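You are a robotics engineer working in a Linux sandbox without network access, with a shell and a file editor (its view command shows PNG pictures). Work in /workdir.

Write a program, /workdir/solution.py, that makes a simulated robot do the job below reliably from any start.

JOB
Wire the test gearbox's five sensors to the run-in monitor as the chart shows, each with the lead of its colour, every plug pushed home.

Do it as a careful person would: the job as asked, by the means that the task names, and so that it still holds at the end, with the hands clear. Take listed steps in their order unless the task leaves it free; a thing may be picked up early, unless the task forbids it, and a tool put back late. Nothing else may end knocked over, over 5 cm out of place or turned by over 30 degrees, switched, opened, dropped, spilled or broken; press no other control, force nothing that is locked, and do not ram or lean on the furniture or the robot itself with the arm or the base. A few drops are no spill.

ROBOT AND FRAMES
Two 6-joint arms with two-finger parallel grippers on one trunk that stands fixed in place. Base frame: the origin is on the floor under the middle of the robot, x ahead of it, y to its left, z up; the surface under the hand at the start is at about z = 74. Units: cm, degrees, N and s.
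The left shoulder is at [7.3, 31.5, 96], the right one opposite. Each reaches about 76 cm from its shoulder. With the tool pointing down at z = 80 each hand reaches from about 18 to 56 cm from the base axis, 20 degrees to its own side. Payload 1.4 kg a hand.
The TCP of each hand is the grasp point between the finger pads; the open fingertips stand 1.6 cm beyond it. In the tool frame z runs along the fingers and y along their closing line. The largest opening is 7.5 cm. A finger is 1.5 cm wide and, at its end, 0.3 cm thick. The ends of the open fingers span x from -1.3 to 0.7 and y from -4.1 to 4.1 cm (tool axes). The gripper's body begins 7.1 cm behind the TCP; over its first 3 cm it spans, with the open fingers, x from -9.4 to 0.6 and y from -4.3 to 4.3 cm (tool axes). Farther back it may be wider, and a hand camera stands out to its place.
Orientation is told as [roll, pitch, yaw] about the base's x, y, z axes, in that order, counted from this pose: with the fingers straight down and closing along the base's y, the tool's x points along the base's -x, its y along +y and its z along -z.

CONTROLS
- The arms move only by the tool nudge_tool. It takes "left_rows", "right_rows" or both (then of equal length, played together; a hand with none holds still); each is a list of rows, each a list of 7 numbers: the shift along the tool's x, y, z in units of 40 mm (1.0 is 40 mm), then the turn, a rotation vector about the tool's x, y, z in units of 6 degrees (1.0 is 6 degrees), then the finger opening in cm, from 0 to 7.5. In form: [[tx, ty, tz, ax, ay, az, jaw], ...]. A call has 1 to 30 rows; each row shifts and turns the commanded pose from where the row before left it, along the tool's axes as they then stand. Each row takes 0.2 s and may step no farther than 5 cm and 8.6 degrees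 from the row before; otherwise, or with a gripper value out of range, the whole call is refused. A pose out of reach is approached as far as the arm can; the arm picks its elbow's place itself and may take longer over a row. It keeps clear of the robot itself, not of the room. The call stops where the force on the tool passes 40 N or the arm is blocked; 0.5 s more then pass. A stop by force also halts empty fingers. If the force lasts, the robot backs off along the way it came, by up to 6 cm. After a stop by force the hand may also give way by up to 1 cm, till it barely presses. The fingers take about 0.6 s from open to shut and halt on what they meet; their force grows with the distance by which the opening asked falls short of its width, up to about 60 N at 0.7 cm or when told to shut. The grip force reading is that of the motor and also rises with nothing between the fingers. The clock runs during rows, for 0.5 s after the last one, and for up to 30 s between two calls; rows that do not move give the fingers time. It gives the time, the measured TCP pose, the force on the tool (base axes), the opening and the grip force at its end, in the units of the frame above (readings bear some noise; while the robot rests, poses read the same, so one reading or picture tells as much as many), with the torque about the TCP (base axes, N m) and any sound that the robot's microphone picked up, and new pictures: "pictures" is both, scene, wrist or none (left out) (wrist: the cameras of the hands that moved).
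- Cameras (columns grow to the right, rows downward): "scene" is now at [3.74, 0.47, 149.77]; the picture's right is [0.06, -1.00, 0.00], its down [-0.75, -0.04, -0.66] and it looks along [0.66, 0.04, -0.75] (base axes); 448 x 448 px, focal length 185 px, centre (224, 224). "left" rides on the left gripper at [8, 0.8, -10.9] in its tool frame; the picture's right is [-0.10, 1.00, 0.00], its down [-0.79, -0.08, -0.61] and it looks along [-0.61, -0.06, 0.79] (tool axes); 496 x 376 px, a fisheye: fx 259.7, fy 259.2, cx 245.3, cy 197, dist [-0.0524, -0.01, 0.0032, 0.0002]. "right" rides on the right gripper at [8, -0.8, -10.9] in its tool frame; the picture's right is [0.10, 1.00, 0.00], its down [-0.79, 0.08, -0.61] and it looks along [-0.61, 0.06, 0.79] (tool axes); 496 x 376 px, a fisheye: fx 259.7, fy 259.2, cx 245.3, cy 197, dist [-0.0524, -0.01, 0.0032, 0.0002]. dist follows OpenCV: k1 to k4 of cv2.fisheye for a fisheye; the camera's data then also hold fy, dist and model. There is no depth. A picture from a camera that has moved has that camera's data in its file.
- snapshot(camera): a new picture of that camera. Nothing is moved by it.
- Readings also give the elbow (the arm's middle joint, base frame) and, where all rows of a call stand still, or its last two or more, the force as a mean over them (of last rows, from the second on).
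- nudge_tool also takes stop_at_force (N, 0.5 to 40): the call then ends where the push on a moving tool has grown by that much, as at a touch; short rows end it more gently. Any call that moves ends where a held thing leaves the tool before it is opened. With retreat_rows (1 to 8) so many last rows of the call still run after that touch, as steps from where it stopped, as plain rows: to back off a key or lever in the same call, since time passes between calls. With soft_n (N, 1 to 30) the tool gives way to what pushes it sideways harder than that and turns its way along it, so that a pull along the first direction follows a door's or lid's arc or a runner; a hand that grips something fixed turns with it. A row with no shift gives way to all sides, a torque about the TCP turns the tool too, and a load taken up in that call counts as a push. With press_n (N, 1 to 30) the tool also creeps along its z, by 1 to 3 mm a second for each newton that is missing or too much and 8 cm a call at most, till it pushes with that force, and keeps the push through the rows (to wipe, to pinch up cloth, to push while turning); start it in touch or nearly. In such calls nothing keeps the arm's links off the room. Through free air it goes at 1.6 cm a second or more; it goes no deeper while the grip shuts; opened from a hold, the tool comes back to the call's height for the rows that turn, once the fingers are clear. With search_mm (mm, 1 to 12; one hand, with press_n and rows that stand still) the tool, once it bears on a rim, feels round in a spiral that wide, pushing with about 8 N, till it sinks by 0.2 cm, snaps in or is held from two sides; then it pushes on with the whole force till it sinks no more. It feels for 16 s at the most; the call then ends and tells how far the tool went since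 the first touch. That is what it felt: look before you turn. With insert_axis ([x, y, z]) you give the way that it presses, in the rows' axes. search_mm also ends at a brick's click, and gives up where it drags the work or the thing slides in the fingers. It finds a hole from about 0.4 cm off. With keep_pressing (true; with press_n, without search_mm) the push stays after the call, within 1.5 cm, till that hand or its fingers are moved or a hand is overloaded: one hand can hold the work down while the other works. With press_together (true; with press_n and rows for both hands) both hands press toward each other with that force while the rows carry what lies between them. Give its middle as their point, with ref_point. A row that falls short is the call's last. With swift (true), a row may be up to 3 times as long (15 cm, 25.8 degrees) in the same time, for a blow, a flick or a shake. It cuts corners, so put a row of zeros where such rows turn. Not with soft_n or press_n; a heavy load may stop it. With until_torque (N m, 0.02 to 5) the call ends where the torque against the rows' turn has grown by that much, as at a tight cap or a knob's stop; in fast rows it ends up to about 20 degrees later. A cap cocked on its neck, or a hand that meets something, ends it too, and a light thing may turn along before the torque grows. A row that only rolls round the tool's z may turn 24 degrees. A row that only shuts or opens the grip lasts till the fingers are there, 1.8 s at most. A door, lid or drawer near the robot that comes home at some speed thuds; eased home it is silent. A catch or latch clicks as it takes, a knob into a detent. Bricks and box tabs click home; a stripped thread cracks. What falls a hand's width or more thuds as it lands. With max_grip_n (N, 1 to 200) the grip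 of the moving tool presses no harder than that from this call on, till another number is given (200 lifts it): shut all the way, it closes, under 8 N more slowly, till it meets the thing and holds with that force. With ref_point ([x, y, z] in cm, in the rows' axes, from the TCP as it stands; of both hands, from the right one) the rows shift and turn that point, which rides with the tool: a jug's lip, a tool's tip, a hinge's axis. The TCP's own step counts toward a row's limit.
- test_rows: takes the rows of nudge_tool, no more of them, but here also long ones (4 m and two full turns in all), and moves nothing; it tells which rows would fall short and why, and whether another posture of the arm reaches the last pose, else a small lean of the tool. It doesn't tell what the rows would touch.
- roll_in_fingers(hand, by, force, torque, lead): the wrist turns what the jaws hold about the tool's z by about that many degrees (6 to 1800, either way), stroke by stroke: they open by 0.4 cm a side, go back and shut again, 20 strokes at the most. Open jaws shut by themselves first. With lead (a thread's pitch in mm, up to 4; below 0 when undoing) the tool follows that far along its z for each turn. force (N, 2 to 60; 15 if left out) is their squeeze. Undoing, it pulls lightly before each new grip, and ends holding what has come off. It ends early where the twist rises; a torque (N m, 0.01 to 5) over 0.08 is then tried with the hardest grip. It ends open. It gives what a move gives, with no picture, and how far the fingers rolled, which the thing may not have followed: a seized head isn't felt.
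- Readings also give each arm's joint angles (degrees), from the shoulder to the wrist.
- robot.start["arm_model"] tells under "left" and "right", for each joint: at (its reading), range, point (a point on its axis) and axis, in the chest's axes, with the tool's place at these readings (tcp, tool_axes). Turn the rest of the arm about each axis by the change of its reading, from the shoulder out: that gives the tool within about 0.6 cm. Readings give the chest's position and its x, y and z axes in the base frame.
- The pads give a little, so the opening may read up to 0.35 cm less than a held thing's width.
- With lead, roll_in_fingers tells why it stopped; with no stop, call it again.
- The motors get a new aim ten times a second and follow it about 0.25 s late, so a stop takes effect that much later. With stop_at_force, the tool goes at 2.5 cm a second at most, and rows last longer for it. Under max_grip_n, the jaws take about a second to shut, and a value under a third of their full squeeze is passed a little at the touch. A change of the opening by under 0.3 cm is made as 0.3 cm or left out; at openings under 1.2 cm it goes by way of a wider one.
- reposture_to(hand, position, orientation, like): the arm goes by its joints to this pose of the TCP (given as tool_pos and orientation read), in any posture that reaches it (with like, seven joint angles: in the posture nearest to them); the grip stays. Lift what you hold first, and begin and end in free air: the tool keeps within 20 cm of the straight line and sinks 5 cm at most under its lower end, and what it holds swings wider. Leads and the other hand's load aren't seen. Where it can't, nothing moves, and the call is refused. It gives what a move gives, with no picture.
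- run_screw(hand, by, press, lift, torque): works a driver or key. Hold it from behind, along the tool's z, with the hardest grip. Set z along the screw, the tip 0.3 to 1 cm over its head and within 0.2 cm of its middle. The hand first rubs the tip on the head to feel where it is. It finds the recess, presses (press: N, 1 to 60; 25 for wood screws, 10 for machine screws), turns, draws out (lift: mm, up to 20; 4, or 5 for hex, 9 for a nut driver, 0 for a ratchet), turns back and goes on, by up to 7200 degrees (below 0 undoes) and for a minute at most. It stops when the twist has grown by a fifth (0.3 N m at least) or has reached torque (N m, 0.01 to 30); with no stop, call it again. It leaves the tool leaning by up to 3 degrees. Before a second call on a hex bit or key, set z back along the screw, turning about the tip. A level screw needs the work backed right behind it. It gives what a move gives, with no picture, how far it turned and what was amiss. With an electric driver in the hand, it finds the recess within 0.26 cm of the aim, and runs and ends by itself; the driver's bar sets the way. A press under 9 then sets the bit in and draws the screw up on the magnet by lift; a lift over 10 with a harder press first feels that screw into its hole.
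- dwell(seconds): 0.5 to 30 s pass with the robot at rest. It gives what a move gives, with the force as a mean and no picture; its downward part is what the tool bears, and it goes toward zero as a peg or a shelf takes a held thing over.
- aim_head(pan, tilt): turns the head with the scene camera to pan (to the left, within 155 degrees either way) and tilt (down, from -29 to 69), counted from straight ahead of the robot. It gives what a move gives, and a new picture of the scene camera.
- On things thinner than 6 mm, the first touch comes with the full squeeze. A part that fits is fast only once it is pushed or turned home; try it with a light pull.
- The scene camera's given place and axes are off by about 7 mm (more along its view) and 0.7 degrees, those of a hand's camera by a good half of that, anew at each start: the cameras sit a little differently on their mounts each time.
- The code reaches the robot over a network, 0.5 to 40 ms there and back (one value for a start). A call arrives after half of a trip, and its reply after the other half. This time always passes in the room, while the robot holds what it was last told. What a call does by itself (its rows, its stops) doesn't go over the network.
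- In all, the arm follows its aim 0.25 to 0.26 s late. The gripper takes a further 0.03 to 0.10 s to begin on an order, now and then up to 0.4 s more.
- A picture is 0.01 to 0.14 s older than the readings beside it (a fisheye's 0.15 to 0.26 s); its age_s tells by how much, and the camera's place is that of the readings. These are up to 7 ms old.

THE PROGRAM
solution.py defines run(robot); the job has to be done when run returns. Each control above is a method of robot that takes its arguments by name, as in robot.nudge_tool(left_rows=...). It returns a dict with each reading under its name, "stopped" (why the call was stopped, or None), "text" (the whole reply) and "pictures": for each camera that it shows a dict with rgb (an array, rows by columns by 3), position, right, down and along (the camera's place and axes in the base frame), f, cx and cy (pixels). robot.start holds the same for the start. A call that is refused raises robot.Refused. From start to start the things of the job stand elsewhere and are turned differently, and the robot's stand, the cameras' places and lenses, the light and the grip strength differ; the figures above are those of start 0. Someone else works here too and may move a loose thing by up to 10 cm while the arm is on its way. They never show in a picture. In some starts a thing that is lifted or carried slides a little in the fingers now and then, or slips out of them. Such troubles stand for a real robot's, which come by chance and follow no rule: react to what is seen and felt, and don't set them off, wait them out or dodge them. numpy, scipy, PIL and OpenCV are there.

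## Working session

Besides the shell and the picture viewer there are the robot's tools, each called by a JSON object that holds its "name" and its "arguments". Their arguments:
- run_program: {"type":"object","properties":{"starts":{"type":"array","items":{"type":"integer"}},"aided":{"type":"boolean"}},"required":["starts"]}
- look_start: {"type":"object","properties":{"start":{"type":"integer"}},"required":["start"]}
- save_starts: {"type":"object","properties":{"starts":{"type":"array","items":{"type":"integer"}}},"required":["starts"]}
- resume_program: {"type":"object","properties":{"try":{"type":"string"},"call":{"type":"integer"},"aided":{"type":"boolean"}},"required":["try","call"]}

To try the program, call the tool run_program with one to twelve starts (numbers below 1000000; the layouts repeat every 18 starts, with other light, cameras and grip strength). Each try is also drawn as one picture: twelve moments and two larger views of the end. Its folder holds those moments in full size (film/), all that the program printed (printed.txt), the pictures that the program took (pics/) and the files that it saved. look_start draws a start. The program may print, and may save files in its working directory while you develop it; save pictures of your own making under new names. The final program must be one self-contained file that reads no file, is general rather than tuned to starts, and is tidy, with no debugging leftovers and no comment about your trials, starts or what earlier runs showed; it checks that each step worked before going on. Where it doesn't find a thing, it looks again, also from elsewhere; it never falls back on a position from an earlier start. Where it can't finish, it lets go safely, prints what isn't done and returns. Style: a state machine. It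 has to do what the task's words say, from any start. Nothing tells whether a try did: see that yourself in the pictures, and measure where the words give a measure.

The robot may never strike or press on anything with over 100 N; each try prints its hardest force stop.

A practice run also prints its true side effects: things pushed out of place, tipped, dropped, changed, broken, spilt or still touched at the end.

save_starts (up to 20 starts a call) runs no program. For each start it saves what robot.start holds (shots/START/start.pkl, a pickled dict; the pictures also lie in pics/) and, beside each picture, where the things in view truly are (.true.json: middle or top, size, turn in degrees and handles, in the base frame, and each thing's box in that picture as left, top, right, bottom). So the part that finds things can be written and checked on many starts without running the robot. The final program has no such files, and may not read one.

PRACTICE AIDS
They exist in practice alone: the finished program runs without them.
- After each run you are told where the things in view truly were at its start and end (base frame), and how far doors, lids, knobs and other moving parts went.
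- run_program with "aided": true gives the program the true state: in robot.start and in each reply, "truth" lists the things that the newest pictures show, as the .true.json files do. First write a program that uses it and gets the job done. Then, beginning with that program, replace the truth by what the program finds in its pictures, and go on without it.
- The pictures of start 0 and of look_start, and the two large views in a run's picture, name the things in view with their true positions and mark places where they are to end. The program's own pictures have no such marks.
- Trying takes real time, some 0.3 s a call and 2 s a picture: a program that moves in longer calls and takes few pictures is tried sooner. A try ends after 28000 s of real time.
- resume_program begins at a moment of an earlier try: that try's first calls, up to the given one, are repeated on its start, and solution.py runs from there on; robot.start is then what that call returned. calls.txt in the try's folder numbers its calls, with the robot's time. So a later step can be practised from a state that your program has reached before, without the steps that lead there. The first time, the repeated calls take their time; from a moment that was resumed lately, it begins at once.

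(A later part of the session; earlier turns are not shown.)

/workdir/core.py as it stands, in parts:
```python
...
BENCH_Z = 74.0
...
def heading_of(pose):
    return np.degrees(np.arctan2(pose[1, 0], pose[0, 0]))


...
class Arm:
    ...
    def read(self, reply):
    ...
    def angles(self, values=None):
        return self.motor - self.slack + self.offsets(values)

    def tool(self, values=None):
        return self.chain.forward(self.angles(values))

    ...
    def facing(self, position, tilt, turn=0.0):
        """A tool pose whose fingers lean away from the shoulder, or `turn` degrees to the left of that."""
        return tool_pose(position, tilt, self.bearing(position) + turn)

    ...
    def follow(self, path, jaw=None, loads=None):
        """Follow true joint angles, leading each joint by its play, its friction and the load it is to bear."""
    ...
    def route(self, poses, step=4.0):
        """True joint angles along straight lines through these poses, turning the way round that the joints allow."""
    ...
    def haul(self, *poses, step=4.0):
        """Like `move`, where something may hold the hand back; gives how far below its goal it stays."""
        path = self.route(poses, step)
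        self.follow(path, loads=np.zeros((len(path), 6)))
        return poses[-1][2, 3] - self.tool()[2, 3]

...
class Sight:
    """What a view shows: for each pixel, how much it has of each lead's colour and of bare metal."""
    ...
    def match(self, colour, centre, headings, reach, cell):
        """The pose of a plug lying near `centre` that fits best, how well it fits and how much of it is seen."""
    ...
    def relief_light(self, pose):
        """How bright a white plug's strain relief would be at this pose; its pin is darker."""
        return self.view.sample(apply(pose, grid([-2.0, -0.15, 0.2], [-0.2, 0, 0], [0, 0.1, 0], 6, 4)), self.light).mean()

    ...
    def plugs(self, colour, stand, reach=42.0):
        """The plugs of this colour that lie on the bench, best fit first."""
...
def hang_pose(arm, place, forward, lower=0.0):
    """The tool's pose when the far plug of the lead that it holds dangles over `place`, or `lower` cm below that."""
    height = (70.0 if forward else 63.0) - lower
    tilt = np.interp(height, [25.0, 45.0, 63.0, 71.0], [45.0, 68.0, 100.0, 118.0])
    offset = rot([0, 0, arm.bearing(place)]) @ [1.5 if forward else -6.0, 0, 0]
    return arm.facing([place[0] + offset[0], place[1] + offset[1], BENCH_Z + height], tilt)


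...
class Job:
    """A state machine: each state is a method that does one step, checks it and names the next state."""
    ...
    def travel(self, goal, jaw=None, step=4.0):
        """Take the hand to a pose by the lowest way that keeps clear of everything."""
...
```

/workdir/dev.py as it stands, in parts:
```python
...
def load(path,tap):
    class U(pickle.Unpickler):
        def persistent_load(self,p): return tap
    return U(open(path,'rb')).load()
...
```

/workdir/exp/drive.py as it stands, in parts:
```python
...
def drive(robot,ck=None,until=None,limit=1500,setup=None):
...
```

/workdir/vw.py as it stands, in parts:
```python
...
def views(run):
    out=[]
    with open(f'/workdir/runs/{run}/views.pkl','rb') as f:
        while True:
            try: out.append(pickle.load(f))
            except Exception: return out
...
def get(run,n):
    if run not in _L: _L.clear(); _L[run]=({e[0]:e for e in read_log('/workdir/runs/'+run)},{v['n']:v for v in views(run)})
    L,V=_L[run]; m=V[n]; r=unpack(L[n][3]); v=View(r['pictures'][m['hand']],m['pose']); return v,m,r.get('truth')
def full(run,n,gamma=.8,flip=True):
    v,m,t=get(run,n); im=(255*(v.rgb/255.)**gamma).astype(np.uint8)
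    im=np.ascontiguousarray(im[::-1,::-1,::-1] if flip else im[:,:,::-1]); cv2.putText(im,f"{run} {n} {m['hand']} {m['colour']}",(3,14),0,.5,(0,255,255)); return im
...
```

```bash
cd /workdir && cat vw.py; sed -n '/^39[0-9]/,/^6[0-9][0-9] grip/p' runs/040_start10/dev.txt | cut -c1-200 | head -90
```

```text
import sys; sys.path[:0]=['/workdir']
from core import *
from dev import *
def views(run):
    out=[]
    with open(f'/workdir/runs/{run}/views.pkl','rb') as f:
        while True:
            try: out.append(pickle.load(f))
            except Exception: return out
_L={}
def get(run,n):
    if run not in _L: _L.clear(); _L[run]=({e[0]:e for e in read_log('/workdir/runs/'+run)},{v['n']:v for v in views(run)})
    L,V=_L[run]; m=V[n]; r=unpack(L[n][3]); v=View(r['pictures'][m['hand']],m['pose']); return v,m,r.get('truth')
def full(run,n,gamma=.8,flip=True):
    v,m,t=get(run,n); im=(255*(v.rgb/255.)**gamma).astype(np.uint8)
    im=np.ascontiguousarray(im[::-1,::-1,::-1] if flip else im[:,:,::-1]); cv2.putText(im,f"{run} {n} {m['hand']} {m['colour']}",(3,14),0,.5,(0,255,255)); return im
if __name__=='__main__':
    from plot import sheet
    ims=[]
    for a in sys.argv[1:]:
        if '_' in a: run=a
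        else: ims.append(full(run,int(a)))
    sheet(ims,3)
392 gripping [0.1  0.14 0.2 ] [-0.3  0.8  0.3]
393 gripped 1.40 False False
393 spot <55.1,52.6,74.75,49> None 0.06
395 hung 0.14  T [46.5, 54.2, 81.1]/28/3 [33.6, 50.7, 135.2]/-145/62
396 over spot
397 laid  T [61.5, 53.6, 74.7]/-22/90 [33.1, 36.0, 108.9]/-167/103
400 set down  T [59.7, 48.8, 74.7]/-126/90 [36.7, -1.6, 77.2]/80/121
403 survey 4.00 52.00 {white:[<60.4,45.8,74.75,51>]}
406 survey -10.94 -2.46 {white:[<38.9,-1.2,74.75,-95>]}
409 hover <38.4,-0.0,74.75,-94> 0.31 0.00 True 45.00 left
409 !! white, take_plug: the plug does not lie as it was seen
414 survey -9.77 -2.20 {white:[<38.6,-1.3,74.75,-98>]}
417 hover <37.0,-4.9,74.75,96> 0.42 6.00 True 45.00 left
417 !! white, take_plug: the plug does not lie as it was seen
422 survey -10.00 -2.33 {white:[<38.6,-1.4,74.75,-97>]}
426 hover <37.7,2.2,74.75,-105> 0.24 -6.00 False 45.00 right
426 !! white, take_plug: the plug does not lie as it was seen
431 survey -10.00 -2.37 {white:[<38.6,-0.8,74.75,-98>]}
435 survey 4.00 45.40 {white:[<60.3,46.2,74.75,52>]}
438 hover <39.2,0.5,74.75,72> 0.33 6.00 True 45.00 left
438 !! white, take_plug: the plug does not lie as it was seen
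443 survey -10.05 -1.78 {white:[<38.6,-1.3,74.75,-97>]}
446 survey 4.00 45.72 {white:[<60.3,45.9,74.75,51>]}
450 hover <38.2,2.3,74.75,-96> 0.24 -6.00 False 45.00 right
450 !! white, take_plug: the plug does not lie as it was seen
455 survey -10.00 -2.33 {white:[<38.6,-0.9,74.75,-97>]}
459 survey 4.00 45.48 {white:[<60.3,46.1,74.75,52>]}
462 hover <38.9,-1.0,74.75,81> 0.35 6.00 True 45.00 left
462 !! white, take_plug: the plug does not lie as it was seen
467 survey -10.05 -1.86 {white:[<38.6,-1.5,74.75,-97>]}
470 survey 4.00 45.70 {white:[<60.3,45.9,74.75,51>]}
474 hover <37.7,2.1,74.75,-106> 0.26 -6.00 False 45.00 right
474 !! white, take_plug: the plug does not lie as it was seen
479 survey -10.00 -2.47 {white:[<38.7,-0.7,74.75,-98>]}
483 survey 4.00 45.45 {white:[<60.3,46.2,74.75,52>]}
486 hover <38.9,-0.9,74.75,80> 0.35 6.00 True 45.00 left
486 !! white, take_plug: the plug does not lie as it was seen
491 survey -10.00 -1.70 {white:[<38.6,-1.4,74.75,-97>]}
494 survey 4.00 45.72 {white:[<60.3,45.9,74.75,51>]}
498 hover <37.8,2.2,74.75,-106> 0.22 -6.00 False 45.00 right
498 !! white, take_plug: the plug does not lie as it was seen
503 survey -10.05 -2.40 {white:[<38.7,-0.7,74.75,-97>]}
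507 survey 4.00 45.47 {white:[<60.3,46.2,74.75,52>]}
510 hover <39.0,-1.0,74.75,81> 0.36 6.00 True 45.00 left
510 !! white, take_plug: the plug does not lie as it was seen
515 survey -10.00 -1.73 {white:[<38.6,-1.4,74.75,-97>]}
518 survey 4.00 45.72 {white:[<60.3,45.9,74.75,51>]}
522 hover <37.7,2.2,74.75,-110> 0.23 -6.00 False 45.00 right
522 !! white, take_plug: the plug does not lie as it was seen
527 survey -10.00 -2.40 {white:[<38.7,-0.7,74.75,-97>]}
531 survey 4.00 45.47 {white:[<60.3,46.2,74.75,52>]}
534 hover <39.1,0.1,74.75,75> 0.34 6.00 True 45.00 left
534 !! white, take_plug: the plug does not lie as it was seen
539 survey -10.00 -1.68 {white:[<38.6,-1.4,74.75,-97>]}
542 survey 4.00 45.73 {white:[<60.3,45.9,74.75,51>]}
545 hover <37.1,-2.5,74.75,-111> 0.55 0.00 True 5.00 left
548 hover <36.9,-3.6,74.75,-119> 0.46 0.00 True 5.00 left
548 above <37.2,-2.3,76.63,-116> -0.18 49.26 0.54
551 low <37.5,-2.4,76.17,-114> 1.93 0.58  T [59.7, 48.8, 74.7]/-126/90 [37.0, -1.8, 76.5]/78/114
554 gripping [ 0.07 -0.15  0.13] [ 0.6 -0.4  2. ]
555 gripped 1.38 True False
558 set down  T [59.7, 48.8, 74.7]/-126/90 [39.2, 0.0, 74.7]/-267/90
561 survey -10.04 -1.04 {white:[<39.6,0.2,74.75,-87>]}
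564 survey 4.00 45.47 {white:[<60.3,45.9,74.75,51>]}
568 hover <39.4,0.9,74.75,-90> 0.44 0.00 False 5.00 right
568 above <39.3,1.2,73.96,-90> -0.77 -2.02 0.66
571 low <39.4,0.9,74.50,-89> -0.59 0.65  T [59.7, 48.8, 74.7]/-126/90 [39.2, 0.0, 74.7]/-267/90
574 gripping [-0.23 -0.04 -0.05] [0.1 1.  0.3]
575 gripped 1.42 False False
578 set down  T [59.7, 48.8, 74.7]/-126/90 [39.3, -0.8, 74.7]/-259/90
581 survey -10.15 -1.02 {white:[<39.4,0.1,74.75,-80>]}
585 survey 4.00 45.50 {white:[<60.2,46.1,74.75,52>]}
589 hover <39.1,0.1,74.75,-81> 0.39 0.00 False 5.00 right
589 !! white, take_plug: the plug does not lie as it was seen
594 survey -9.27 -0.93 {white:[<39.4,0.1,74.75,-79>]}
597 hover <38.9,-0.9,74.75,-73> 0.63 24.00 True 45.00 right
597 above <39.5,-1.5,74.41,-70> 6.13 -0.79 0.66
600 low <39.4,-1.0,74.75,-69> 9.33 0.75  T [59.7, 48.8, 74.7]/-126/90 [39.3, -0.8, 74.7]/-259/90
600 !! white, take_plug: a pose is out of reach
605 survey -9.25 -0.90 {white:[<39.7,-0.1,74.75,-80>]}
609 survey 4.00 45.70 {white:[<60.3,46.1,74.75,52>]}
612 hover <39.5,-0.9,74.75,-80> 0.73 -6.00 True 45.00 left
612 above <39.5,-1.9,73.92,-80> -1.15 -3.30 0.81
615 low <39.5,-1.9,74.03,-81> 0.34 0.16  T [59.7, 48.8, 74.7]/-126/90 [39.4, -0.9, 74.7]/-256/82
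618 gripping [ 0.52 -0.57  0.73] [-3.1  2.2  6.6]
```

```bash
cd /workdir && python vw.py 040_start10 406 409 426 545 040_start2 399 040_start17 255 040_start6 647 670 040_start10 612
```

```text
(no output)
```

View /workdir/v/m.png

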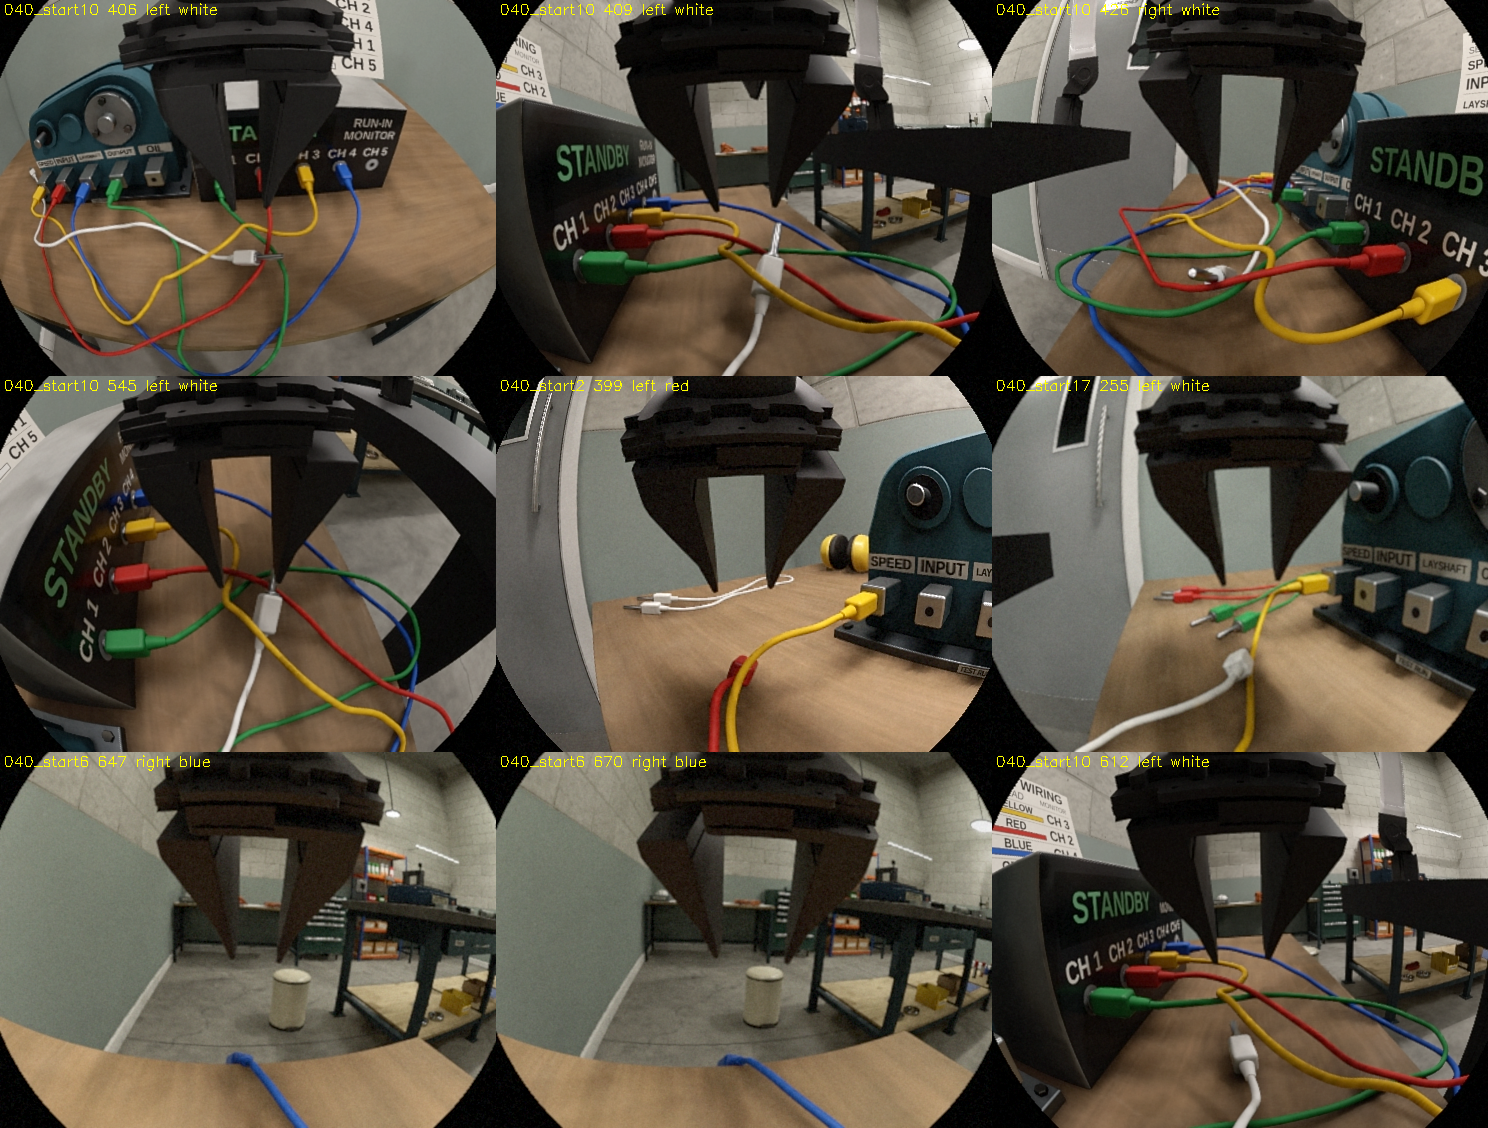

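```bash
cd /workdir && ls -d runs/03[5-9]_* runs/040_* | wc -l; for r in 035 036 037 038 039 040; do echo $r $(cat runs/${r}_*/dev.txt 2>/dev/null | grep -c ' hover ') $(cat runs/${r}_*/dev.txt 2>/dev/null | grep -c 'does not lie'); done; cat plot.py | head -30; python - <<'E'
import sys; sys.path[:0]=['/workdir']
from vw import *
v=views('040_start17'); print([ (m['n'],m['caller'],m['state']) for m in v if 250<m['n']<262])
E
ls runs/040_start17/ck | head -20
```

```text
28
035 0 0
036 0 0
037 0 0
038 3 0
039 299 0
040 280 20
import cv2,numpy as np
PAL=[(180,119,31),(14,127,255),(44,160,44),(40,39,214),(189,103,148),(75,86,140),(194,119,227),(127,127,127),(34,189,188),(207,190,23)]
def scatter(x,y,c=None,mk=None,xr=None,yr=None,title='',W=500,H=420):
    x,y=np.asarray(x,float),np.asarray(y,float); im=np.full((H,W,3),255,np.uint8)
    xr=xr or (x.min(),x.max()); yr=yr or (y.min(),y.max())
    P=lambda a,b:(int(35+(a-xr[0])/(xr[1]-xr[0]+1e-9)*(W-45)),int(H-20-(b-yr[0])/(yr[1]-yr[0]+1e-9)*(H-40)))
    def ticks(r):
        s=10**np.floor(np.log10((r[1]-r[0]+1e-9)/4)); s*=[k for k in (1,2,5,10) if (r[1]-r[0])/(s*k)<=12][0]
        return np.arange(np.ceil(r[0]/s),np.floor(r[1]/s)+1)*s
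    for t in ticks(xr): cv2.line(im,P(t,yr[0]),P(t,yr[1]),(225,225,225)); cv2.putText(im,f'{t:g}',(P(t,0)[0]-8,H-5),0,.35,(0,0,0))
    for t in ticks(yr): cv2.line(im,P(xr[0],t),P(xr[1],t),(225,225,225)); cv2.putText(im,f'{t:.3g}',(1,P(0,t)[1]+3),0,.35,(0,0,0))
    for i in range(len(x)):
        col=PAL[int(c[i])%10] if c is not None else PAL[0]
        cv2.circle(im,P(x[i],y[i]),2,col,-1 if mk is None or mk[i]>0 else 1,cv2.LINE_AA)
    cv2.putText(im,title,(40,14),0,.5,(0,0,0)); return im
def sheet(ims,cols,name='v/m.png'):
    ims=list(ims)
    while len(ims)%cols: ims.append(0*ims[0])
    cv2.imwrite(name,np.vstack([np.hstack(ims[i:i+cols]) for i in range(0,len(ims),cols)]))
[(252, 'survey', 'find_plug'), (255, 'take_plug', 'take_plug'), (260, 'survey', 'find_plug')]
0000_read_chart.pkl
0004_calibrate.pkl
0054_choose_lead.pkl
0054_find_plug.pkl
0057_take_plug.pkl
0066_lay_out.pkl
0073_find_plug.pkl
0080_take_plug.pkl
0088_lay_out.pkl
0095_find_plug.pkl
0098_take_plug.pkl
0107_lay_out.pkl
0112_aim.pkl
0117_enter.pkl
0121_aim.pkl
0125_enter.pkl
0128_push.pkl
0131_check_seat.pkl
0135_find_plug.pkl
0138_take_plug.pkl
```

```bash
cd /workdir && grep -h '!!' runs/039_*/dev.txt | sed -E 's/^[0-9]+ !! //; s/^(red|green|blue|yellow|white), //' | sed -E 's/[0-9]+\.[0-9]+/N/g' | cut -c1-70 | grep -v END | sort | uniq -c | sort -rn | head -14
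cat > ev13.py <<'E'
import sys,glob,re; sys.path[:0]=['/workdir']
from vw import *
cv2.setNumThreads(1)
out=[]
for run in sys.argv[1:]:
  for d in sorted(glob.glob(f'runs/{run}_*')):
    r=d[5:]; lines=open(d+'/dev.txt').read().splitlines()
    cks=sorted(glob.glob(d+'/ck/*_take_plug.pkl'))
    hov=[int(l.split()[0]) for l in lines if ' hover ' in l]
    for ck in cks:
        n0=int(os.path.basename(ck)[:4]); n=[h for h in hov if n0<h<n0+8]
        if not n: continue
        n=n[0]
        try: job=load(ck,None)
        except Exception as e: print(e); continue
        v,m,t=get(r,n); s=Sight(v); plug=job.plug; c=job.colour
        T=[np.array(x['centre']) for x in t or [] if x['name']==c+' plug']
        T=min(T,key=lambda p:np.linalg.norm(p-plug[:3,3])) if T else np.full(3,np.nan)
        res=[]
        for rise in (0,1.5,3.0):
          for turn in ((0,180) if c=='white' else (0,)):
            cen=plug[:3,3]+[0,0,rise]
            rough=s.match(c,cen,heading_of(plug)+turn+np.arange(-24,25,12),2.5,0.15)[2]
            pose=s.match(c,rough[:3,3],heading_of(rough)+np.arange(-24,25,12),.6,0.15)[2]
            fit,fl,pose=s.match(c,pose[:3,3],heading_of(pose)+np.arange(-9,10,3),.4,0.08)
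            res.append((rise,turn,fit,fl,s.relief_light(pose),pose))
        out.append((r,n,c,plug,T,res))
pickle.dump(out,open(f'/tmp/hov_{sys.argv[1]}.pkl','wb'))
E
(time python ev13.py 039) 2>&1 | tail -5 & (time python ev13.py 040) 2>&1 | tail -5; wait
```

```text
     24 take_plug: the plug cannot be gripped as it lies
      9 aim: the plug sits askew in the fingers
      8 All five leads are wired as the chart shows.
      4 push: stopped in row 17 (left hand): the force on the tool passed its 
      4 lay_out: the plug slipped out
      3 take_plug: the hand did not get where it was sent
      3 push: stopped in row 16 (left hand): the force on the tool passed its 
      2 take_plug: the fingers shut to N cm, so not on the plug alone
      2 take_plug: stopped in row 9 (left hand): the force on the tool passed 
      2 take_plug: stopped in row 8 (left hand): the force on the tool passed 
      2 take_plug: stopped in row 3 (left hand): the force on the tool passed 
      2 recover: the hand did not get where it was sent
      2 push: stopped in row 23 (left hand): the force on the tool passed its 
      2 check_seat: the plug is not in its socket

real	0m56.188s
user	0m51.147s
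sys	0m1.352s

real	0m59.424s
user	0m55.067s
sys	0m1.318s
```

```bash
cd /workdir && cat > /tmp/a.py <<'E'
import sys; sys.path[:0]=['/workdir']
from vw import *
D=pickle.load(open('/tmp/hov_039.pkl','rb'))+pickle.load(open('/tmp/hov_040.pkl','rb'))
print(len(D))
f0=np.array([d[5][0][2] for d in D]); print(np.percentile(f0,[1,5,10,25,50,75]))
for r,n,c,plug,T,res in D:
    fl=res[0]; best=max(res,key=lambda x:x[2])
    flip=c=='white' and res[1][2]+.4*res[1][4]>res[0][2]+.4*res[0][4]-0.05
    if fl[2]<0.5 or best[0]>0 or flip or T[2]>75.6:
        print(r,n,c,'Tz %.1f'%(T[2]-74.7),' '.join(f"{x[0]}{'f' if x[1] else ''}:{x[2]:.2f}"+(f"/{x[4]:.1f}" if c=='white' else '')+f"({np.linalg.norm(x[5][:3,3]-T):.1f})" for x in res))
E
python /tmp/a.py
```

```text
513
[0.24 0.56 0.6  0.68 0.73 0.79]
039_start1 212 white Tz 0.2 0:0.71/5.2(2.3) 0f:0.64/4.7(2.4) 1.5:0.73/5.1(4.4) 1.5f:0.71/4.7(4.6) 3.0:0.45/5.0(6.7) 3.0f:0.50/4.7(6.7)
039_start1 364 green Tz 0.0 0:0.64(0.5) 1.5:0.66(2.9) 3.0:0.43(5.3)
039_start1 520 green Tz 0.0 0:0.64(0.5) 1.5:0.66(2.9) 3.0:0.42(5.3)
039_start10 79 yellow Tz 0.0 0:0.71(1.4) 1.5:0.81(2.2) 3.0:0.56(5.3)
039_start11 82 yellow Tz 0.3 0:0.59(2.5) 1.5:0.71(1.3) 3.0:0.60(3.3)
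039_start11 475 green Tz 1.1 0:0.74(2.6) 1.5:0.78(1.6) 3.0:0.61(4.4)
039_start12 79 yellow Tz 0.0 0:0.69(0.6) 1.5:0.76(3.4) 3.0:0.54(6.4)
039_start12 343 green Tz 0.4 0:0.72(0.7) 1.5:0.73(3.1) 3.0:0.45(5.2)
039_start13 244 yellow Tz 0.3 0:0.70(1.1) 1.5:0.71(3.7) 3.0:0.51(6.4)
039_start13 545 blue Tz 1.2 0:0.53(5.5) 1.5:0.65(3.2) 3.0:0.71(2.2)
039_start2 238 yellow Tz 0.7 0:0.58(1.7) 1.5:0.58(3.7) 3.0:0.43(6.3)
039_start2 290 yellow Tz 0.7 0:0.58(1.7) 1.5:0.59(3.6) 3.0:0.40(5.5)
039_start2 316 yellow Tz 0.7 0:0.59(1.7) 1.5:0.60(3.7) 3.0:0.45(6.2)
039_start2 396 yellow Tz 0.7 0:0.58(1.7) 1.5:0.59(3.7) 3.0:0.43(6.2)
039_start2 448 yellow Tz 0.7 0:0.59(1.7) 1.5:0.60(3.7) 3.0:0.47(6.4)
039_start2 578 yellow Tz 0.7 0:0.59(1.7) 1.5:0.60(3.6) 3.0:0.46(6.3)
039_start2 604 yellow Tz 0.7 0:0.59(1.7) 1.5:0.59(3.6) 3.0:0.40(5.5)
039_start3 195 red Tz 0.2 0:0.73(1.2) 1.5:0.74(3.7) 3.0:0.49(6.5)
039_start3 648 blue Tz 0.3 0:0.59(1.5) 1.5:0.75(2.9) 3.0:0.58(5.6)
039_start5 85 yellow Tz 0.3 0:0.56(3.9) 1.5:0.67(1.8) 3.0:0.63(2.9)
039_start5 124 yellow Tz 0.3 0:0.63(2.8) 1.5:0.64(1.5) 3.0:0.47(2.9)
039_start5 142 yellow Tz 0.3 0:0.59(3.1) 1.5:0.63(1.7) 3.0:0.49(2.9)
039_start5 166 yellow Tz 0.4 0:0.62(1.3) 1.5:0.70(3.4) 3.0:0.58(6.2)
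039_start8 465 blue Tz 0.4 0:0.74(1.5) 1.5:0.82(3.0) 3.0:0.52(5.7)
040_start0 79 yellow Tz 0.0 0:0.71(0.6) 1.5:0.76(2.7) 3.0:0.53(5.6)
040_start0 89 yellow Tz 0.0 0:0.71(0.5) 1.5:0.76(2.8) 3.0:0.51(5.5)
040_start0 120 yellow Tz 0.0 0:0.69(0.2) 1.5:0.75(3.0) 3.0:0.60(6.0)
040_start0 371 blue Tz 0.5 0:0.74(1.7) 1.5:0.84(2.0) 3.0:0.63(5.3)
040_start1 87 blue Tz 0.0 0:0.79(0.6) 1.5:0.80(3.2) 3.0:0.51(5.8)
040_start1 254 green Tz 0.3 0:0.72(1.0) 1.5:0.75(2.2) 3.0:0.50(5.2)
040_start1 443 white Tz 0.0 0:0.57/4.9(2.4) 0f:0.59/4.4(2.3) 1.5:0.61/5.3(3.5) 1.5f:0.66/4.6(4.4) 3.0:0.33/5.1(5.3) 3.0f:0.36/4.5(5.5)
040_start10 237 yellow Tz 0.3 0:0.64(1.6) 1.5:0.73(2.1) 3.0:0.58(5.1)
040_start10 409 white Tz 2.5 0:0.27/4.4(3.4) 0f:0.33/4.2(3.5) 1.5:0.58/5.1(2.6) 1.5f:0.60/4.4(3.0) 3.0:0.43/5.1(1.0) 3.0f:0.45/4.6(0.9)
040_start10 417 white Tz 2.5 0:0.39/4.3(4.0) 0f:0.31/4.2(3.8) 1.5:0.59/5.0(2.3) 1.5f:0.61/4.3(2.5) 3.0:0.48/5.1(1.0) 3.0f:0.48/4.6(0.9)
040_start10 426 white Tz 2.5 0:0.22/4.4(4.5) 0f:0.22/4.3(4.5) 1.5:0.17/4.2(2.2) 1.5f:0.17/4.2(2.2) 3.0:0.10/4.7(1.1) 3.0f:0.11/4.1(1.9)
040_start10 438 white Tz 2.5 0:0.29/4.3(3.6) 0f:0.34/4.6(3.3) 1.5:0.60/5.0(2.3) 1.5f:0.61/4.4(2.5) 3.0:0.46/5.0(1.4) 3.0f:0.47/4.7(1.1)
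040_start10 450 white Tz 2.5 0:0.21/4.2(4.6) 0f:0.21/4.1(4.5) 1.5:0.17/4.1(2.0) 1.5f:0.17/4.2(2.3) 3.0:0.10/4.7(1.0) 3.0f:0.11/4.1(1.3)
040_start10 462 white Tz 2.5 0:0.26/4.3(3.6) 0f:0.31/4.2(3.9) 1.5:0.59/5.0(2.3) 1.5f:0.62/4.4(2.5) 3.0:0.46/5.1(1.4) 3.0f:0.47/4.7(1.1)
040_start10 474 white Tz 2.5 0:0.23/4.4(4.4) 0f:0.22/4.2(4.4) 1.5:0.18/4.3(2.3) 1.5f:0.19/4.2(2.2) 3.0:0.13/4.2(2.0) 3.0f:0.13/4.1(2.0)
040_start10 486 white Tz 2.5 0:0.23/4.4(3.5) 0f:0.31/4.4(4.0) 1.5:0.59/5.0(2.3) 1.5f:0.61/4.3(2.4) 3.0:0.46/5.1(1.3) 3.0f:0.48/4.7(1.2)
040_start10 498 white Tz 2.5 0:0.19/4.4(4.5) 0f:0.19/4.3(4.5) 1.5:0.16/4.1(2.1) 1.5f:0.16/4.3(2.1) 3.0:0.09/4.8(1.0) 3.0f:0.09/4.2(1.2)
040_start10 510 white Tz 2.5 0:0.26/4.4(3.6) 0f:0.33/4.5(3.4) 1.5:0.60/5.1(2.3) 1.5f:0.62/4.4(2.6) 3.0:0.47/5.1(1.3) 3.0f:0.49/4.7(1.2)
040_start10 522 white Tz 2.5 0:0.20/4.5(4.5) 0f:0.20/4.3(4.5) 1.5:0.16/4.4(2.2) 1.5f:0.17/4.3(2.2) 3.0:0.11/4.6(1.2) 3.0f:0.11/4.2(1.3)
040_start10 534 white Tz 2.5 0:0.26/4.3(3.6) 0f:0.32/4.4(3.4) 1.5:0.58/5.0(2.3) 1.5f:0.62/4.4(2.6) 3.0:0.45/5.0(1.5) 3.0f:0.48/4.7(1.2)
040_start10 545 white Tz 2.5 0:0.55/4.9(2.6) 0f:0.46/3.9(2.7) 1.5:0.62/4.9(1.3) 1.5f:0.47/3.8(1.2) 3.0:0.62/4.9(1.8) 3.0f:0.48/4.0(1.6)
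040_start10 568 white Tz 0.0 0:0.41/4.8(0.9) 0f:0.31/4.6(0.3) 1.5:0.37/4.6(1.6) 1.5f:0.30/4.3(1.6) 3.0:0.33/4.6(3.1) 3.0f:0.29/4.3(3.1)
040_start10 589 white Tz 0.0 0:0.34/5.0(0.9) 0f:0.27/4.4(2.1) 1.5:0.32/4.8(1.6) 1.5f:0.25/4.5(2.1) 3.0:0.28/4.8(3.1) 3.0f:0.22/4.7(3.1)
040_start12 272 yellow Tz 0.3 0:0.75(1.0) 1.5:0.79(3.5) 3.0:0.53(6.1)
040_start15 82 green Tz 0.4 0:0.58(4.2) 1.5:0.58(1.9) 3.0:0.48(2.7)
040_start16 184 green Tz 0.3 0:0.65(0.7) 1.5:0.67(2.5) 3.0:0.51(5.5)
040_start16 246 yellow Tz 0.0 0:0.71(0.7) 1.5:0.80(2.4) 3.0:0.57(5.2)
040_start16 276 yellow Tz 0.0 0:0.72(1.0) 1.5:0.79(2.6) 3.0:0.51(5.2)
040_start16 311 yellow Tz 0.0 0:0.73(1.9) 1.5:0.74(4.6) 3.0:0.43(6.2)
040_start16 540 red Tz 0.3 0:0.67(1.3) 1.5:0.68(3.8) 3.0:0.42(5.9)
040_start17 83 yellow Tz 0.4 0:0.59(3.9) 1.5:0.59(2.2) 3.0:0.48(2.7)
040_start17 157 yellow Tz 0.3 0:0.72(1.5) 1.5:0.75(3.7) 3.0:0.50(6.2)
040_start17 255 white Tz 0.3 0:0.55/4.9(1.0) 0f:0.62/4.8(0.9) 1.5:0.44/4.0(4.0) 1.5f:0.44/4.9(3.7) 3.0:0.25/4.9(4.9) 3.0f:0.25/4.6(4.9)
040_start17 279 white Tz 0.3 0:0.54/5.0(1.1) 0f:0.61/5.1(1.0) 1.5:0.43/4.1(4.1) 1.5f:0.43/5.1(3.7) 3.0:0.24/5.0(4.9) 3.0f:0.23/4.7(4.9)
040_start2 109 green Tz 0.2 0:0.67(1.8) 1.5:0.67(1.9) 3.0:0.51(4.2)
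040_start2 399 red Tz 0.5 0:0.36(5.5) 1.5:0.28(4.3) 3.0:0.25(7.0)
040_start2 407 red Tz 0.5 0:0.34(5.1) 1.5:0.27(4.3) 3.0:0.25(6.7)
040_start2 415 red Tz 0.5 0:0.26(4.4) 1.5:0.27(4.3) 3.0:0.24(6.9)
040_start5 180 yellow Tz 0.3 0:0.60(4.0) 1.5:0.70(2.0) 3.0:0.60(2.8)
040_start5 204 yellow Tz 0.2 0:0.69(4.5) 1.5:0.73(2.4) 3.0:0.57(2.9)
040_start5 306 red Tz 0.9 0:0.56(4.1) 1.5:0.71(2.4) 3.0:0.69(2.2)
040_start6 99 green Tz 0.4 0:0.65(2.2) 1.5:0.66(4.5) 3.0:0.47(6.9)
040_start6 216 yellow Tz 0.0 0:0.67(2.0) 1.5:0.72(3.6) 3.0:0.53(6.5)
040_start6 629 blue Tz -2.8 0:0.44(6.9) 1.5:0.34(8.7) 3.0:0.18(9.5)
040_start6 647 blue Tz -3.1 0:0.39(6.8) 1.5:0.29(8.6) 3.0:0.09(7.7)
040_start6 670 blue Tz -3.4 0:0.26(6.7) 1.5:0.10(5.4) 3.0:0.16(9.5)
040_start6 681 blue Tz 0.8 0:0.48(4.5) 1.5:0.64(2.7) 3.0:0.57(2.6)
040_start9 195 green Tz 0.9 0:0.78(1.3) 1.5:0.80(3.3) 3.0:0.58(6.0)
040_start9 209 green Tz 0.9 0:0.78(1.3) 1.5:0.79(3.2) 3.0:0.54(5.6)
```

```bash
cd /workdir && grep -E '^(17[0-9]|18[0-9]|19[0-9]|20[0-9]|21[0-5]) ' runs/040_start5/dev.txt | cut -c1-170; grep -E '^(7[0-9]|8[0-9]|9[0-5]) ' runs/040_start15/dev.txt | cut -c1-170; python vw.py 040_start5 180 204 306 040_start15 82 040_start17 83 040_start6 681
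```

```text
170 set down  T [40.2, -17.7, 74.7]/-228/89 [36.0, 17.9, 75.0]/-174/76
173 survey -10.00 -16.00 {yellow:[<42.1,-17.2,74.75,-141>]}
177 survey -11.00 19.64 {yellow:[<38.9,17.6,74.75,-166>]}
180 hover <40.0,18.1,74.75,-165> 0.59 0.00 False 45.00 left
180 above <38.7,17.8,75.21,-166> 10.25 40.92 1.00
183 low <38.6,17.8,75.19,-166> 11.51 0.83  T [40.2, -17.7, 74.7]/-228/89 [36.0, 17.9, 75.0]/-174/76
185 gripping [-0.05  0.01  0.01] [ 1.5 -0.2 -1.1]
186 gripped 1.89 False False
186 spot <38.5,-19.7,74.75,-83> None 0.29
188 hung -0.07  T [39.1, 3.3, 84.5]/-163/20 [36.7, 5.8, 135.2]/-244/21
189 over spot
190 laid  T [34.9, -16.7, 74.7]/-166/90 [30.2, 6.8, 108.4]/-237/63
193 set down  T [34.8, -16.7, 74.7]/-225/89 [35.0, 35.1, 74.9]/-255/78
197 survey -10.00 -16.00 {yellow:[<36.5,-15.9,74.75,-137>]}
201 survey -11.00 37.98 {yellow:[<37.9,33.6,74.75,145>]}
204 hover <38.8,32.7,74.75,141> 0.69 0.00 False 45.00 left
204 above <37.0,34.2,75.87,142> -3.03 -2.99 0.81
207 low <37.0,34.2,75.65,142> -2.05 0.55  T [34.8, -16.7, 74.7]/-225/89 [35.0, 35.1, 74.9]/-255/78
209 gripping [0.05 0.21 0.04] [ 0.1  1.2 -0.5]
210 gripped 1.38 False False
210 spot <38.5,-19.7,74.75,-83> None 0.19
212 hung 0.47  T [32.3, -3.9, 84.3]/-198/18 [34.5, 5.5, 134.9]/51/26
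213 over spot
214 laid  T [32.1, -20.5, 74.7]/-141/90 [30.7, 6.0, 108.0]/51/68
70 laid  T [29.7, 11.0, 108.5]/-217/78 [44.5, -11.7, 74.7]/-36/90
73 set down  T [41.1, 42.7, 75.1]/-4/90 [46.0, -10.9, 74.7]/-262/90
76 survey -10.00 -6.00 {green:[<46.3,-10.6,74.75,-84>]}
79 survey -11.00 47.95 {green:[<44.9,41.9,74.75,175>]}
82 hover <45.2,42.2,74.75,174> 0.58 0.00 False 45.00 left
82 above <44.5,42.4,75.12,175> -1.08 40.44 1.00
85 low <44.4,42.4,74.99,175> -0.51 0.80  T [41.1, 42.7, 75.1]/-4/90 [46.0, -10.9, 74.7]/-262/90
86 gripping [0.07 0.08 0.03] [-0.2 -0.4  1.6]
87 gripped 1.96 False False
87 spot <38.4,-14.8,74.75,-84> None 0.07
89 hung 0.22  T [40.0, 5.7, 134.7]/13/36 [41.2, 5.5, 81.7]/-16/8
90 over spot
91 laid  T [29.4, 11.0, 108.3]/-22/78 [33.1, -22.8, 74.7]/-9/90
94 set down  T [34.2, 39.9, 75.0]/-38/90 [35.0, -18.9, 74.7]/87/90
```

View /workdir/v/m.png

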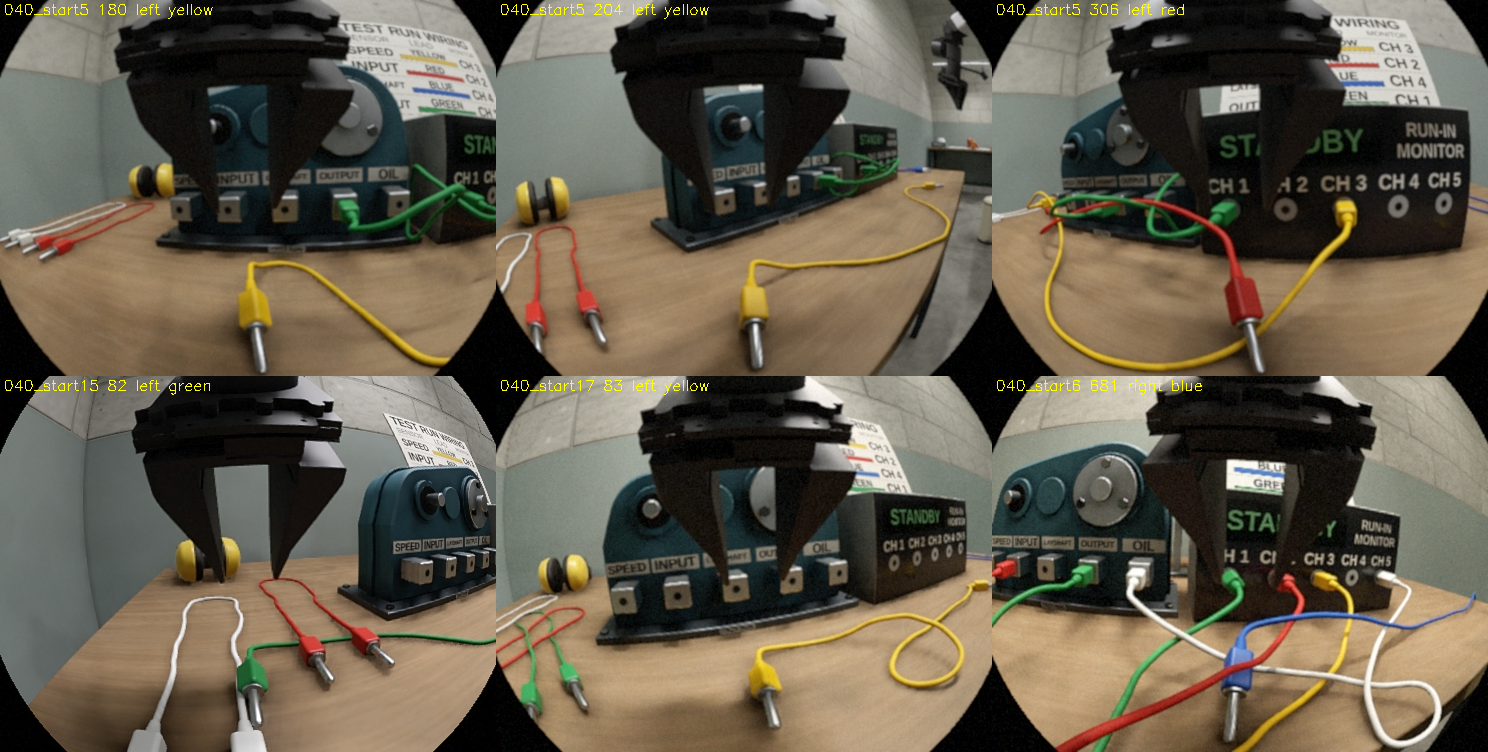

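```bash
cd /workdir && cat ev12.py | head -50; python ev12.py 040 2>&1 | tail -8; ls runs/040_start17/ck | grep lay_out | head -3; grep -n 'hung' runs/040_start17/dev.txt | head -4 | cut -c1-200
```

```text
import sys; sys.path[:0]=['/workdir']
from dev import *
from core import wrap
import glob,re,pickle
R=[]
for run in sorted(sum([glob.glob('runs/%s_start*'%p) for p in sys.argv[1:]],[])):
    L={e[0]:e[3] for e in read_log('/workdir/'+run)}
    lines=[l.split() for l in open(run+'/dev.txt')]
    def P(n,c): 
        r=L.get(n)
        return [t for t in (r.get('truth') or []) if t['name']==c+' plug'] if isinstance(r,dict) else []
    for i,w in enumerate(lines):
        if w[1]=='lead': colour=w[2]
        if w[1]=='spot': spot=[float(x) for x in w[2][1:-1].split(',')]; ready=w[3]!='None'
        if w[1]=='hung' and w[2]!='tug': nh=int(w[0])
        if w[1]=='over': no=int(w[0])
        if w[1]=='laid':
            n=int(w[0])
            low=lambda n:sorted(P(n,colour),key=lambda t:t['centre'][2])[:1]
            h,o,l=low(nh),low(no),low(n)
            nx=next((int(v[0]) for v in lines[i+1:] if v[1] in('survey','!!')),n)
            f=sorted(P(nx,colour),key=lambda t:np.hypot(t['centre'][0]-spot[0],t['centre'][1]-spot[1]))[:1]
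            if h and o and l and f and o[0]['centre'][2]<100:
                R.append(dict(run=run[5:],n=n,colour=colour,spot=spot,ready=ready,hung=h[0]['centre'],over=o[0]['centre'],laid=l[0]['centre'],final=f[0]['centre'],yaw=f[0]['yaw']-90,tilt=f[0].get('tilt')))
pickle.dump(R,open('/tmp/lay.pkl','wb'))
for ready in (0,1):
  for name,sel in (('left front',lambda s:s[3]>0 and s[0]<42),('left beside',lambda s:s[3]>0 and s[0]>=42),('right front',lambda s:s[3]<0 and s[0]<42),('right beside',lambda s:s[3]<0 and s[0]>=42)):
    r=[x for x in R if x['ready']==ready and sel(x['spot'])]
    if not r: continue
    E=np.array([[*(np.array(x[k][:2])-x['spot'][:2]),] for x in r for k in('over','laid','final')]).reshape(-1,6)
    Y=np.array([(x['yaw']-x['spot'][3]+90)%180-90 for x in r])
    print('ready' if ready else 'rev  ',name,len(r),'over/laid/final mean',E.mean(0).round(1),'sd',E.std(0).round(1),'yaw',Y.mean().round(),Y.std().round())
for x in R:
    e=np.array(x['final'][:2])-x['spot'][:2]
    if abs(e[0])>5.5 or abs(e[1])>8: print(x)
{'run': '040_start5', 'n': 502, 'colour': 'white', 'spot': [50.6, 52.2, 74.75, 57.0], 'ready': True, 'hung': [38.5, 10.3, 82.9], 'over': [51.3, 60.7, 81.8], 'laid': [45.5, 52.8, 74.7], 'final': [44.2, 52.2, 74.7], 'yaw': -40.0, 'tilt': 90}
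{'run': '040_start6', 'n': 191, 'colour': 'yellow', 'spot': [36.9, 38.3, 74.75, 85.0], 'ready': True, 'hung': [45.7, 45.0, 82.7], 'over': [41.0, 51.9, 83.8], 'laid': [35.4, 34.8, 74.8], 'final': [32.6, 27.1, 74.7], 'yaw': 26.0, 'tilt': 90}
{'run': '040_start6', 'n': 289, 'colour': 'yellow', 'spot': [36.9, 38.4, 74.75, 85.0], 'ready': True, 'hung': [43.9, -1.5, 81.9], 'over': [38.3, 40.9, 81.7], 'laid': [35.9, 36.0, 74.8], 'final': [25.6, -11.4, 32.3], 'yaw': -196.0, 'tilt': 25}
{'run': '040_start6', 'n': 360, 'colour': 'yellow', 'spot': [36.9, 38.4, 74.75, 85.0], 'ready': True, 'hung': [29.0, 1.3, 81.4], 'over': [38.4, 40.0, 81.7], 'laid': [36.5, 35.1, 74.8], 'final': [31.6, 27.4, 74.9], 'yaw': 54.0, 'tilt': 90}
{'run': '040_start6', 'n': 422, 'colour': 'white', 'spot': [36.2, 52.5, 74.75, 85.0], 'ready': False, 'hung': [46.4, 50.5, 82.2], 'over': [41.4, 65.5, 82.5], 'laid': [38.5, 44.4, 74.7], 'final': [40.5, 44.0, 74.7], 'yaw': 73.0, 'tilt': 90}
{'run': '040_start6', 'n': 617, 'colour': 'blue', 'spot': [55.6, -44.7, 74.75, -48.0], 'ready': False, 'hung': [38.4, 2.0, 78.9], 'over': [71.0, -63.3, 84.1], 'laid': [46.1, -58.4, 61.7], 'final': [43.9, -59.0, 74.4], 'yaw': -256.0, 'tilt': 91}
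{'run': '040_start9', 'n': 89, 'colour': 'blue', 'spot': [39.3, 18.9, 74.75, 82.0], 'ready': True, 'hung': [39.1, -5.9, 82.5], 'over': [39.5, 19.3, 83.0], 'laid': [37.3, 15.7, 74.7], 'final': [31.6, 15.0, 74.7], 'yaw': -2.0, 'tilt': 90}
{'run': '040_start9', 'n': 174, 'colour': 'green', 'spot': [39.6, 42.9, 74.75, 82.0], 'ready': True, 'hung': [40.9, -4.1, 83.0], 'over': [39.7, 48.5, 82.8], 'laid': [33.9, 39.9, 74.8], 'final': [30.9, 37.8, 75.6], 'yaw': -67.0, 'tilt': 104}
0066_lay_out.pkl
0088_lay_out.pkl
0107_lay_out.pkl
16:68 hung -0.22  T [44.8, -36.6, 85.2]/-69/37 [35.4, -32.2, 135.0]/-184/36
28:90 hung 0.04  T [31.9, -4.4, 85.3]/-126/36 [34.4, 5.7, 134.8]/-259/37
39:109 hung 0.47  T [40.0, 46.7, 145.0]/26/157 [39.7, 53.6, 85.1]/-189/37
86:194 hung 0.29  T [46.9, 54.3, 82.7]/40/5 [38.3, 51.9, 134.7]/-145/36
```

```bash
cd /workdir && cp solution.py /tmp/wrapper.py && cat > exp/swing.py <<'E'
from drive import *
import drive as D
def series(job,tag,n=9):
    r=job.robot; P=[]
    for i in range(n):
        rep=r.snapshot(camera='scene'); time.sleep(0.15)
        p=sorted(plugs(r,job.colour),key=lambda t:t['centre'][2])
        P.append([rep.get('time',0),*(p[0]['centre'] if p else [0,0,0])])
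    P=np.array(P); print(tag,'t',P[[0,-1],0],'x',P[:,1],'y',P[:,2],'z',P[:,3].mean(),flush=True)
def go(robot):
    def lay(self):
        arm=self.arm; forward=self.forward
        over=np.array([42.,-32.,0]); tool=arm.tool(); between=(over+tool[:3,3])/2
        self.travel(arm.facing([*between[:2], BENCH_Z + 36.0], 55.0))
        arm.haul(hang_pose(arm,over,forward))
        series(self,'hung'); arm.read(self.robot.dwell(seconds=4.)); series(self,'+4'); arm.read(self.robot.dwell(seconds=8.)); series(self,'+8')
        arm.read(self.robot.dwell(seconds=20.)); series(self,'+20')
        arm.haul(hang_pose(arm,np.array([42.,0,0]),forward),step=2.); series(self,'moved plain')
        arm.read(self.robot.dwell(seconds=30.)); series(self,'+30')
        path=np.array(arm.route([hang_pose(arm,over,forward)],2.)); a=arm.angles()
        path=ndimage.uniform_filter1d(np.vstack([[a]*4,path,[path[-1]]*4]),8,axis=0,mode='nearest')
        arm.follow(path,loads=np.zeros((len(path),6))); series(self,'moved shaped')
        return None
    Job.lay_out=lay
    drive(robot,ck='040_start17/ck/0066_lay_out.pkl')
E
cat > solution.py <<'E'
import sys; sys.path[:0]=['/workdir','/workdir/exp']
from swing import go
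def run(robot): go(robot)
E
sed -n 10,17p runs/040_start17/dev.txt | cut -c1-160; head -3 runs/040_start17/calls.txt; ls runs/040_start17
```

```text
60 hover <45.8,-35.0,74.75,-140> 0.65 0.00 False 45.00 right
60 above <45.7,-35.0,74.56,-138> -0.80 -1.48 0.78
63 low <45.6,-35.1,74.58,-138> -0.29 0.67  T [41.2, -34.0, 74.7]/-130/90 [44.5, -35.1, 74.7]/-137/90
65 gripping [-0.1   0.06 -0.06] [0.6 0.7 0.5]
66 gripped 1.39 False False
66 spot <38.5,-19.6,74.75,-84> None 0.80
68 hung -0.22  T [44.8, -36.6, 85.2]/-69/37 [35.4, -32.2, 135.0]/-184/36
69 over spot
1 1.1 s reposture_to
2 2.2 s reposture_to
3 3.4 s aim_head
calls.txt
ck
dev.txt
film
film.png
log.pkl
pics
printed.txt
solution.py
views.pkl
```

{"name": "resume_program", "arguments": {"try": "040_start17", "call": 66, "aided": true}}

```text
start 17: the program ran to its end; ended at 180 s after 71 calls; force stops 0; side effects: rig yellow lead b is still touched; picture: runs/041_start17/film.png
truly, at the start (base frame, cm): yellow lead middle [58.2, -33.1, 74.3]; yellow plug middle [41.2, -34.0, 74.7], turned -40.0 degrees; yellow plug middle [44.5, -35.1, 74.7], turned -47.0 degrees; red lead middle [51.5, 43.3, 74.4]; red plug middle [34.0, 49.6, 74.7], turned -101.0 degrees; red plug middle [34.1, 44.7, 74.7], turned -103.0 degrees; blue lead middle [56.5, -46.3, 74.3]; blue plug middle [38.5, -47.8, 74.7], turned -78.0 degrees; blue plug middle [39.5, -52.5, 74.7], turned -78.0 degrees; green lead middle [52.4, 43.3, 74.4]; green plug middle [36.2, 34.1, 74.7], turned -62.0 degrees; green plug middle [40.0, 31.4, 74.7], turned -54.0 degrees; white lead middle [62.4, 54.2, 74.4]; white plug middle [44.6, 58.1, 74.7], turned -94.0 degrees; white plug middle [44.6, 53.2, 74.7], turned -99.0 degrees
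truly, at the end (base frame, cm): yellow lead middle [41.1, -32.8, 114.0]; yellow plug middle [42.9, -32.1, 83.7], turned 12.0 degrees; yellow plug middle [35.8, -30.7, 134.4], turned -91.0 degrees; red lead middle [51.5, 43.3, 74.4]; red plug middle [34.0, 49.6, 74.7], turned -101.0 degrees; red plug middle [34.1, 44.7, 74.7], turned -103.0 degrees; blue lead middle [56.5, -46.3, 74.3]; blue plug middle [38.5, -47.8, 74.7], turned -78.0 degrees; blue plug middle [39.5, -52.5, 74.7], turned -78.0 degrees; green lead middle [52.4, 43.3, 74.4]; green plug middle [36.2, 34.1, 74.7], turned -62.0 degrees; green plug middle [40.0, 31.4, 74.7], turned -54.0 degrees; white lead middle [62.4, 54.2, 74.4]; white plug middle [44.6, 58.1, 74.7], turned -94.0 degrees; white plug middle [44.6, 53.2, 74.7], turned -99.0 degrees
hung t [0. 0.] x [43.9 41.4 39.6 39.9 41.7 44.  45.8 46.5 45.9] y [-33.8 -33.7 -33.6 -33.7 -33.8 -33.9 -33.8 -33.7 -33.6] z 84.88888888888889
+4 t [0. 0.] x [43.9 45.  45.2 44.3 42.7 41.2 40.4 40.6 41.4] y [-33.4 -33.4 -33.3 -33.3 -33.2 -33.2 -33.1 -33.2 -33.3] z 84.57777777777778
+8 t [0. 0.] x [42.1 42.1 42.1 42.1 42.1 42.1 42.1 42.1 42.1] y [-33.2 -33.2 -33.2 -33.2 -33.2 -33.2 -33.2 -33.2 -33.2] z 84.6
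+20 t [0. 0.] x [42.1 42.1 42.1 42.1 42.1 42.1 42.1 42.1 42.1] y [-33.2 -33.2 -33.2 -33.2 -33.2 -33.2 -33.2 -33.2 -33.2] z 84.6
moved plain t [0. 0.] x [43.6 43.2 42.8 42.6 42.6 42.9 43.3 43.7 43.9] y [ 0.9 -1.7 -3.6 -3.8 -2.2  0.3  2.9  4.7  4.8] z 83.5
+30 t [0. 0.] x [43.2 43.2 43.2 43.2 43.2 43.2 43.2 43.2 43.2] y [1.1 1.1 1.1 1.1 1.1 1.1 1.1 1.1 1.1] z 83.9
moved shaped t [0. 0.] x [43.3 43.4 43.2 42.9 42.7 42.5 42.5 42.6 42.9] y [-35.9 -36.1 -35.1 -33.3 -31.4 -30.  -29.6 -30.4 -32. ] z 83.75555555555556
137 END None 0 {'yellow': 0, 'red': 0, 'blue': 0, 'green': 0, 'white': 0, None: 0} 137 calls 130 s 1 cpu
```

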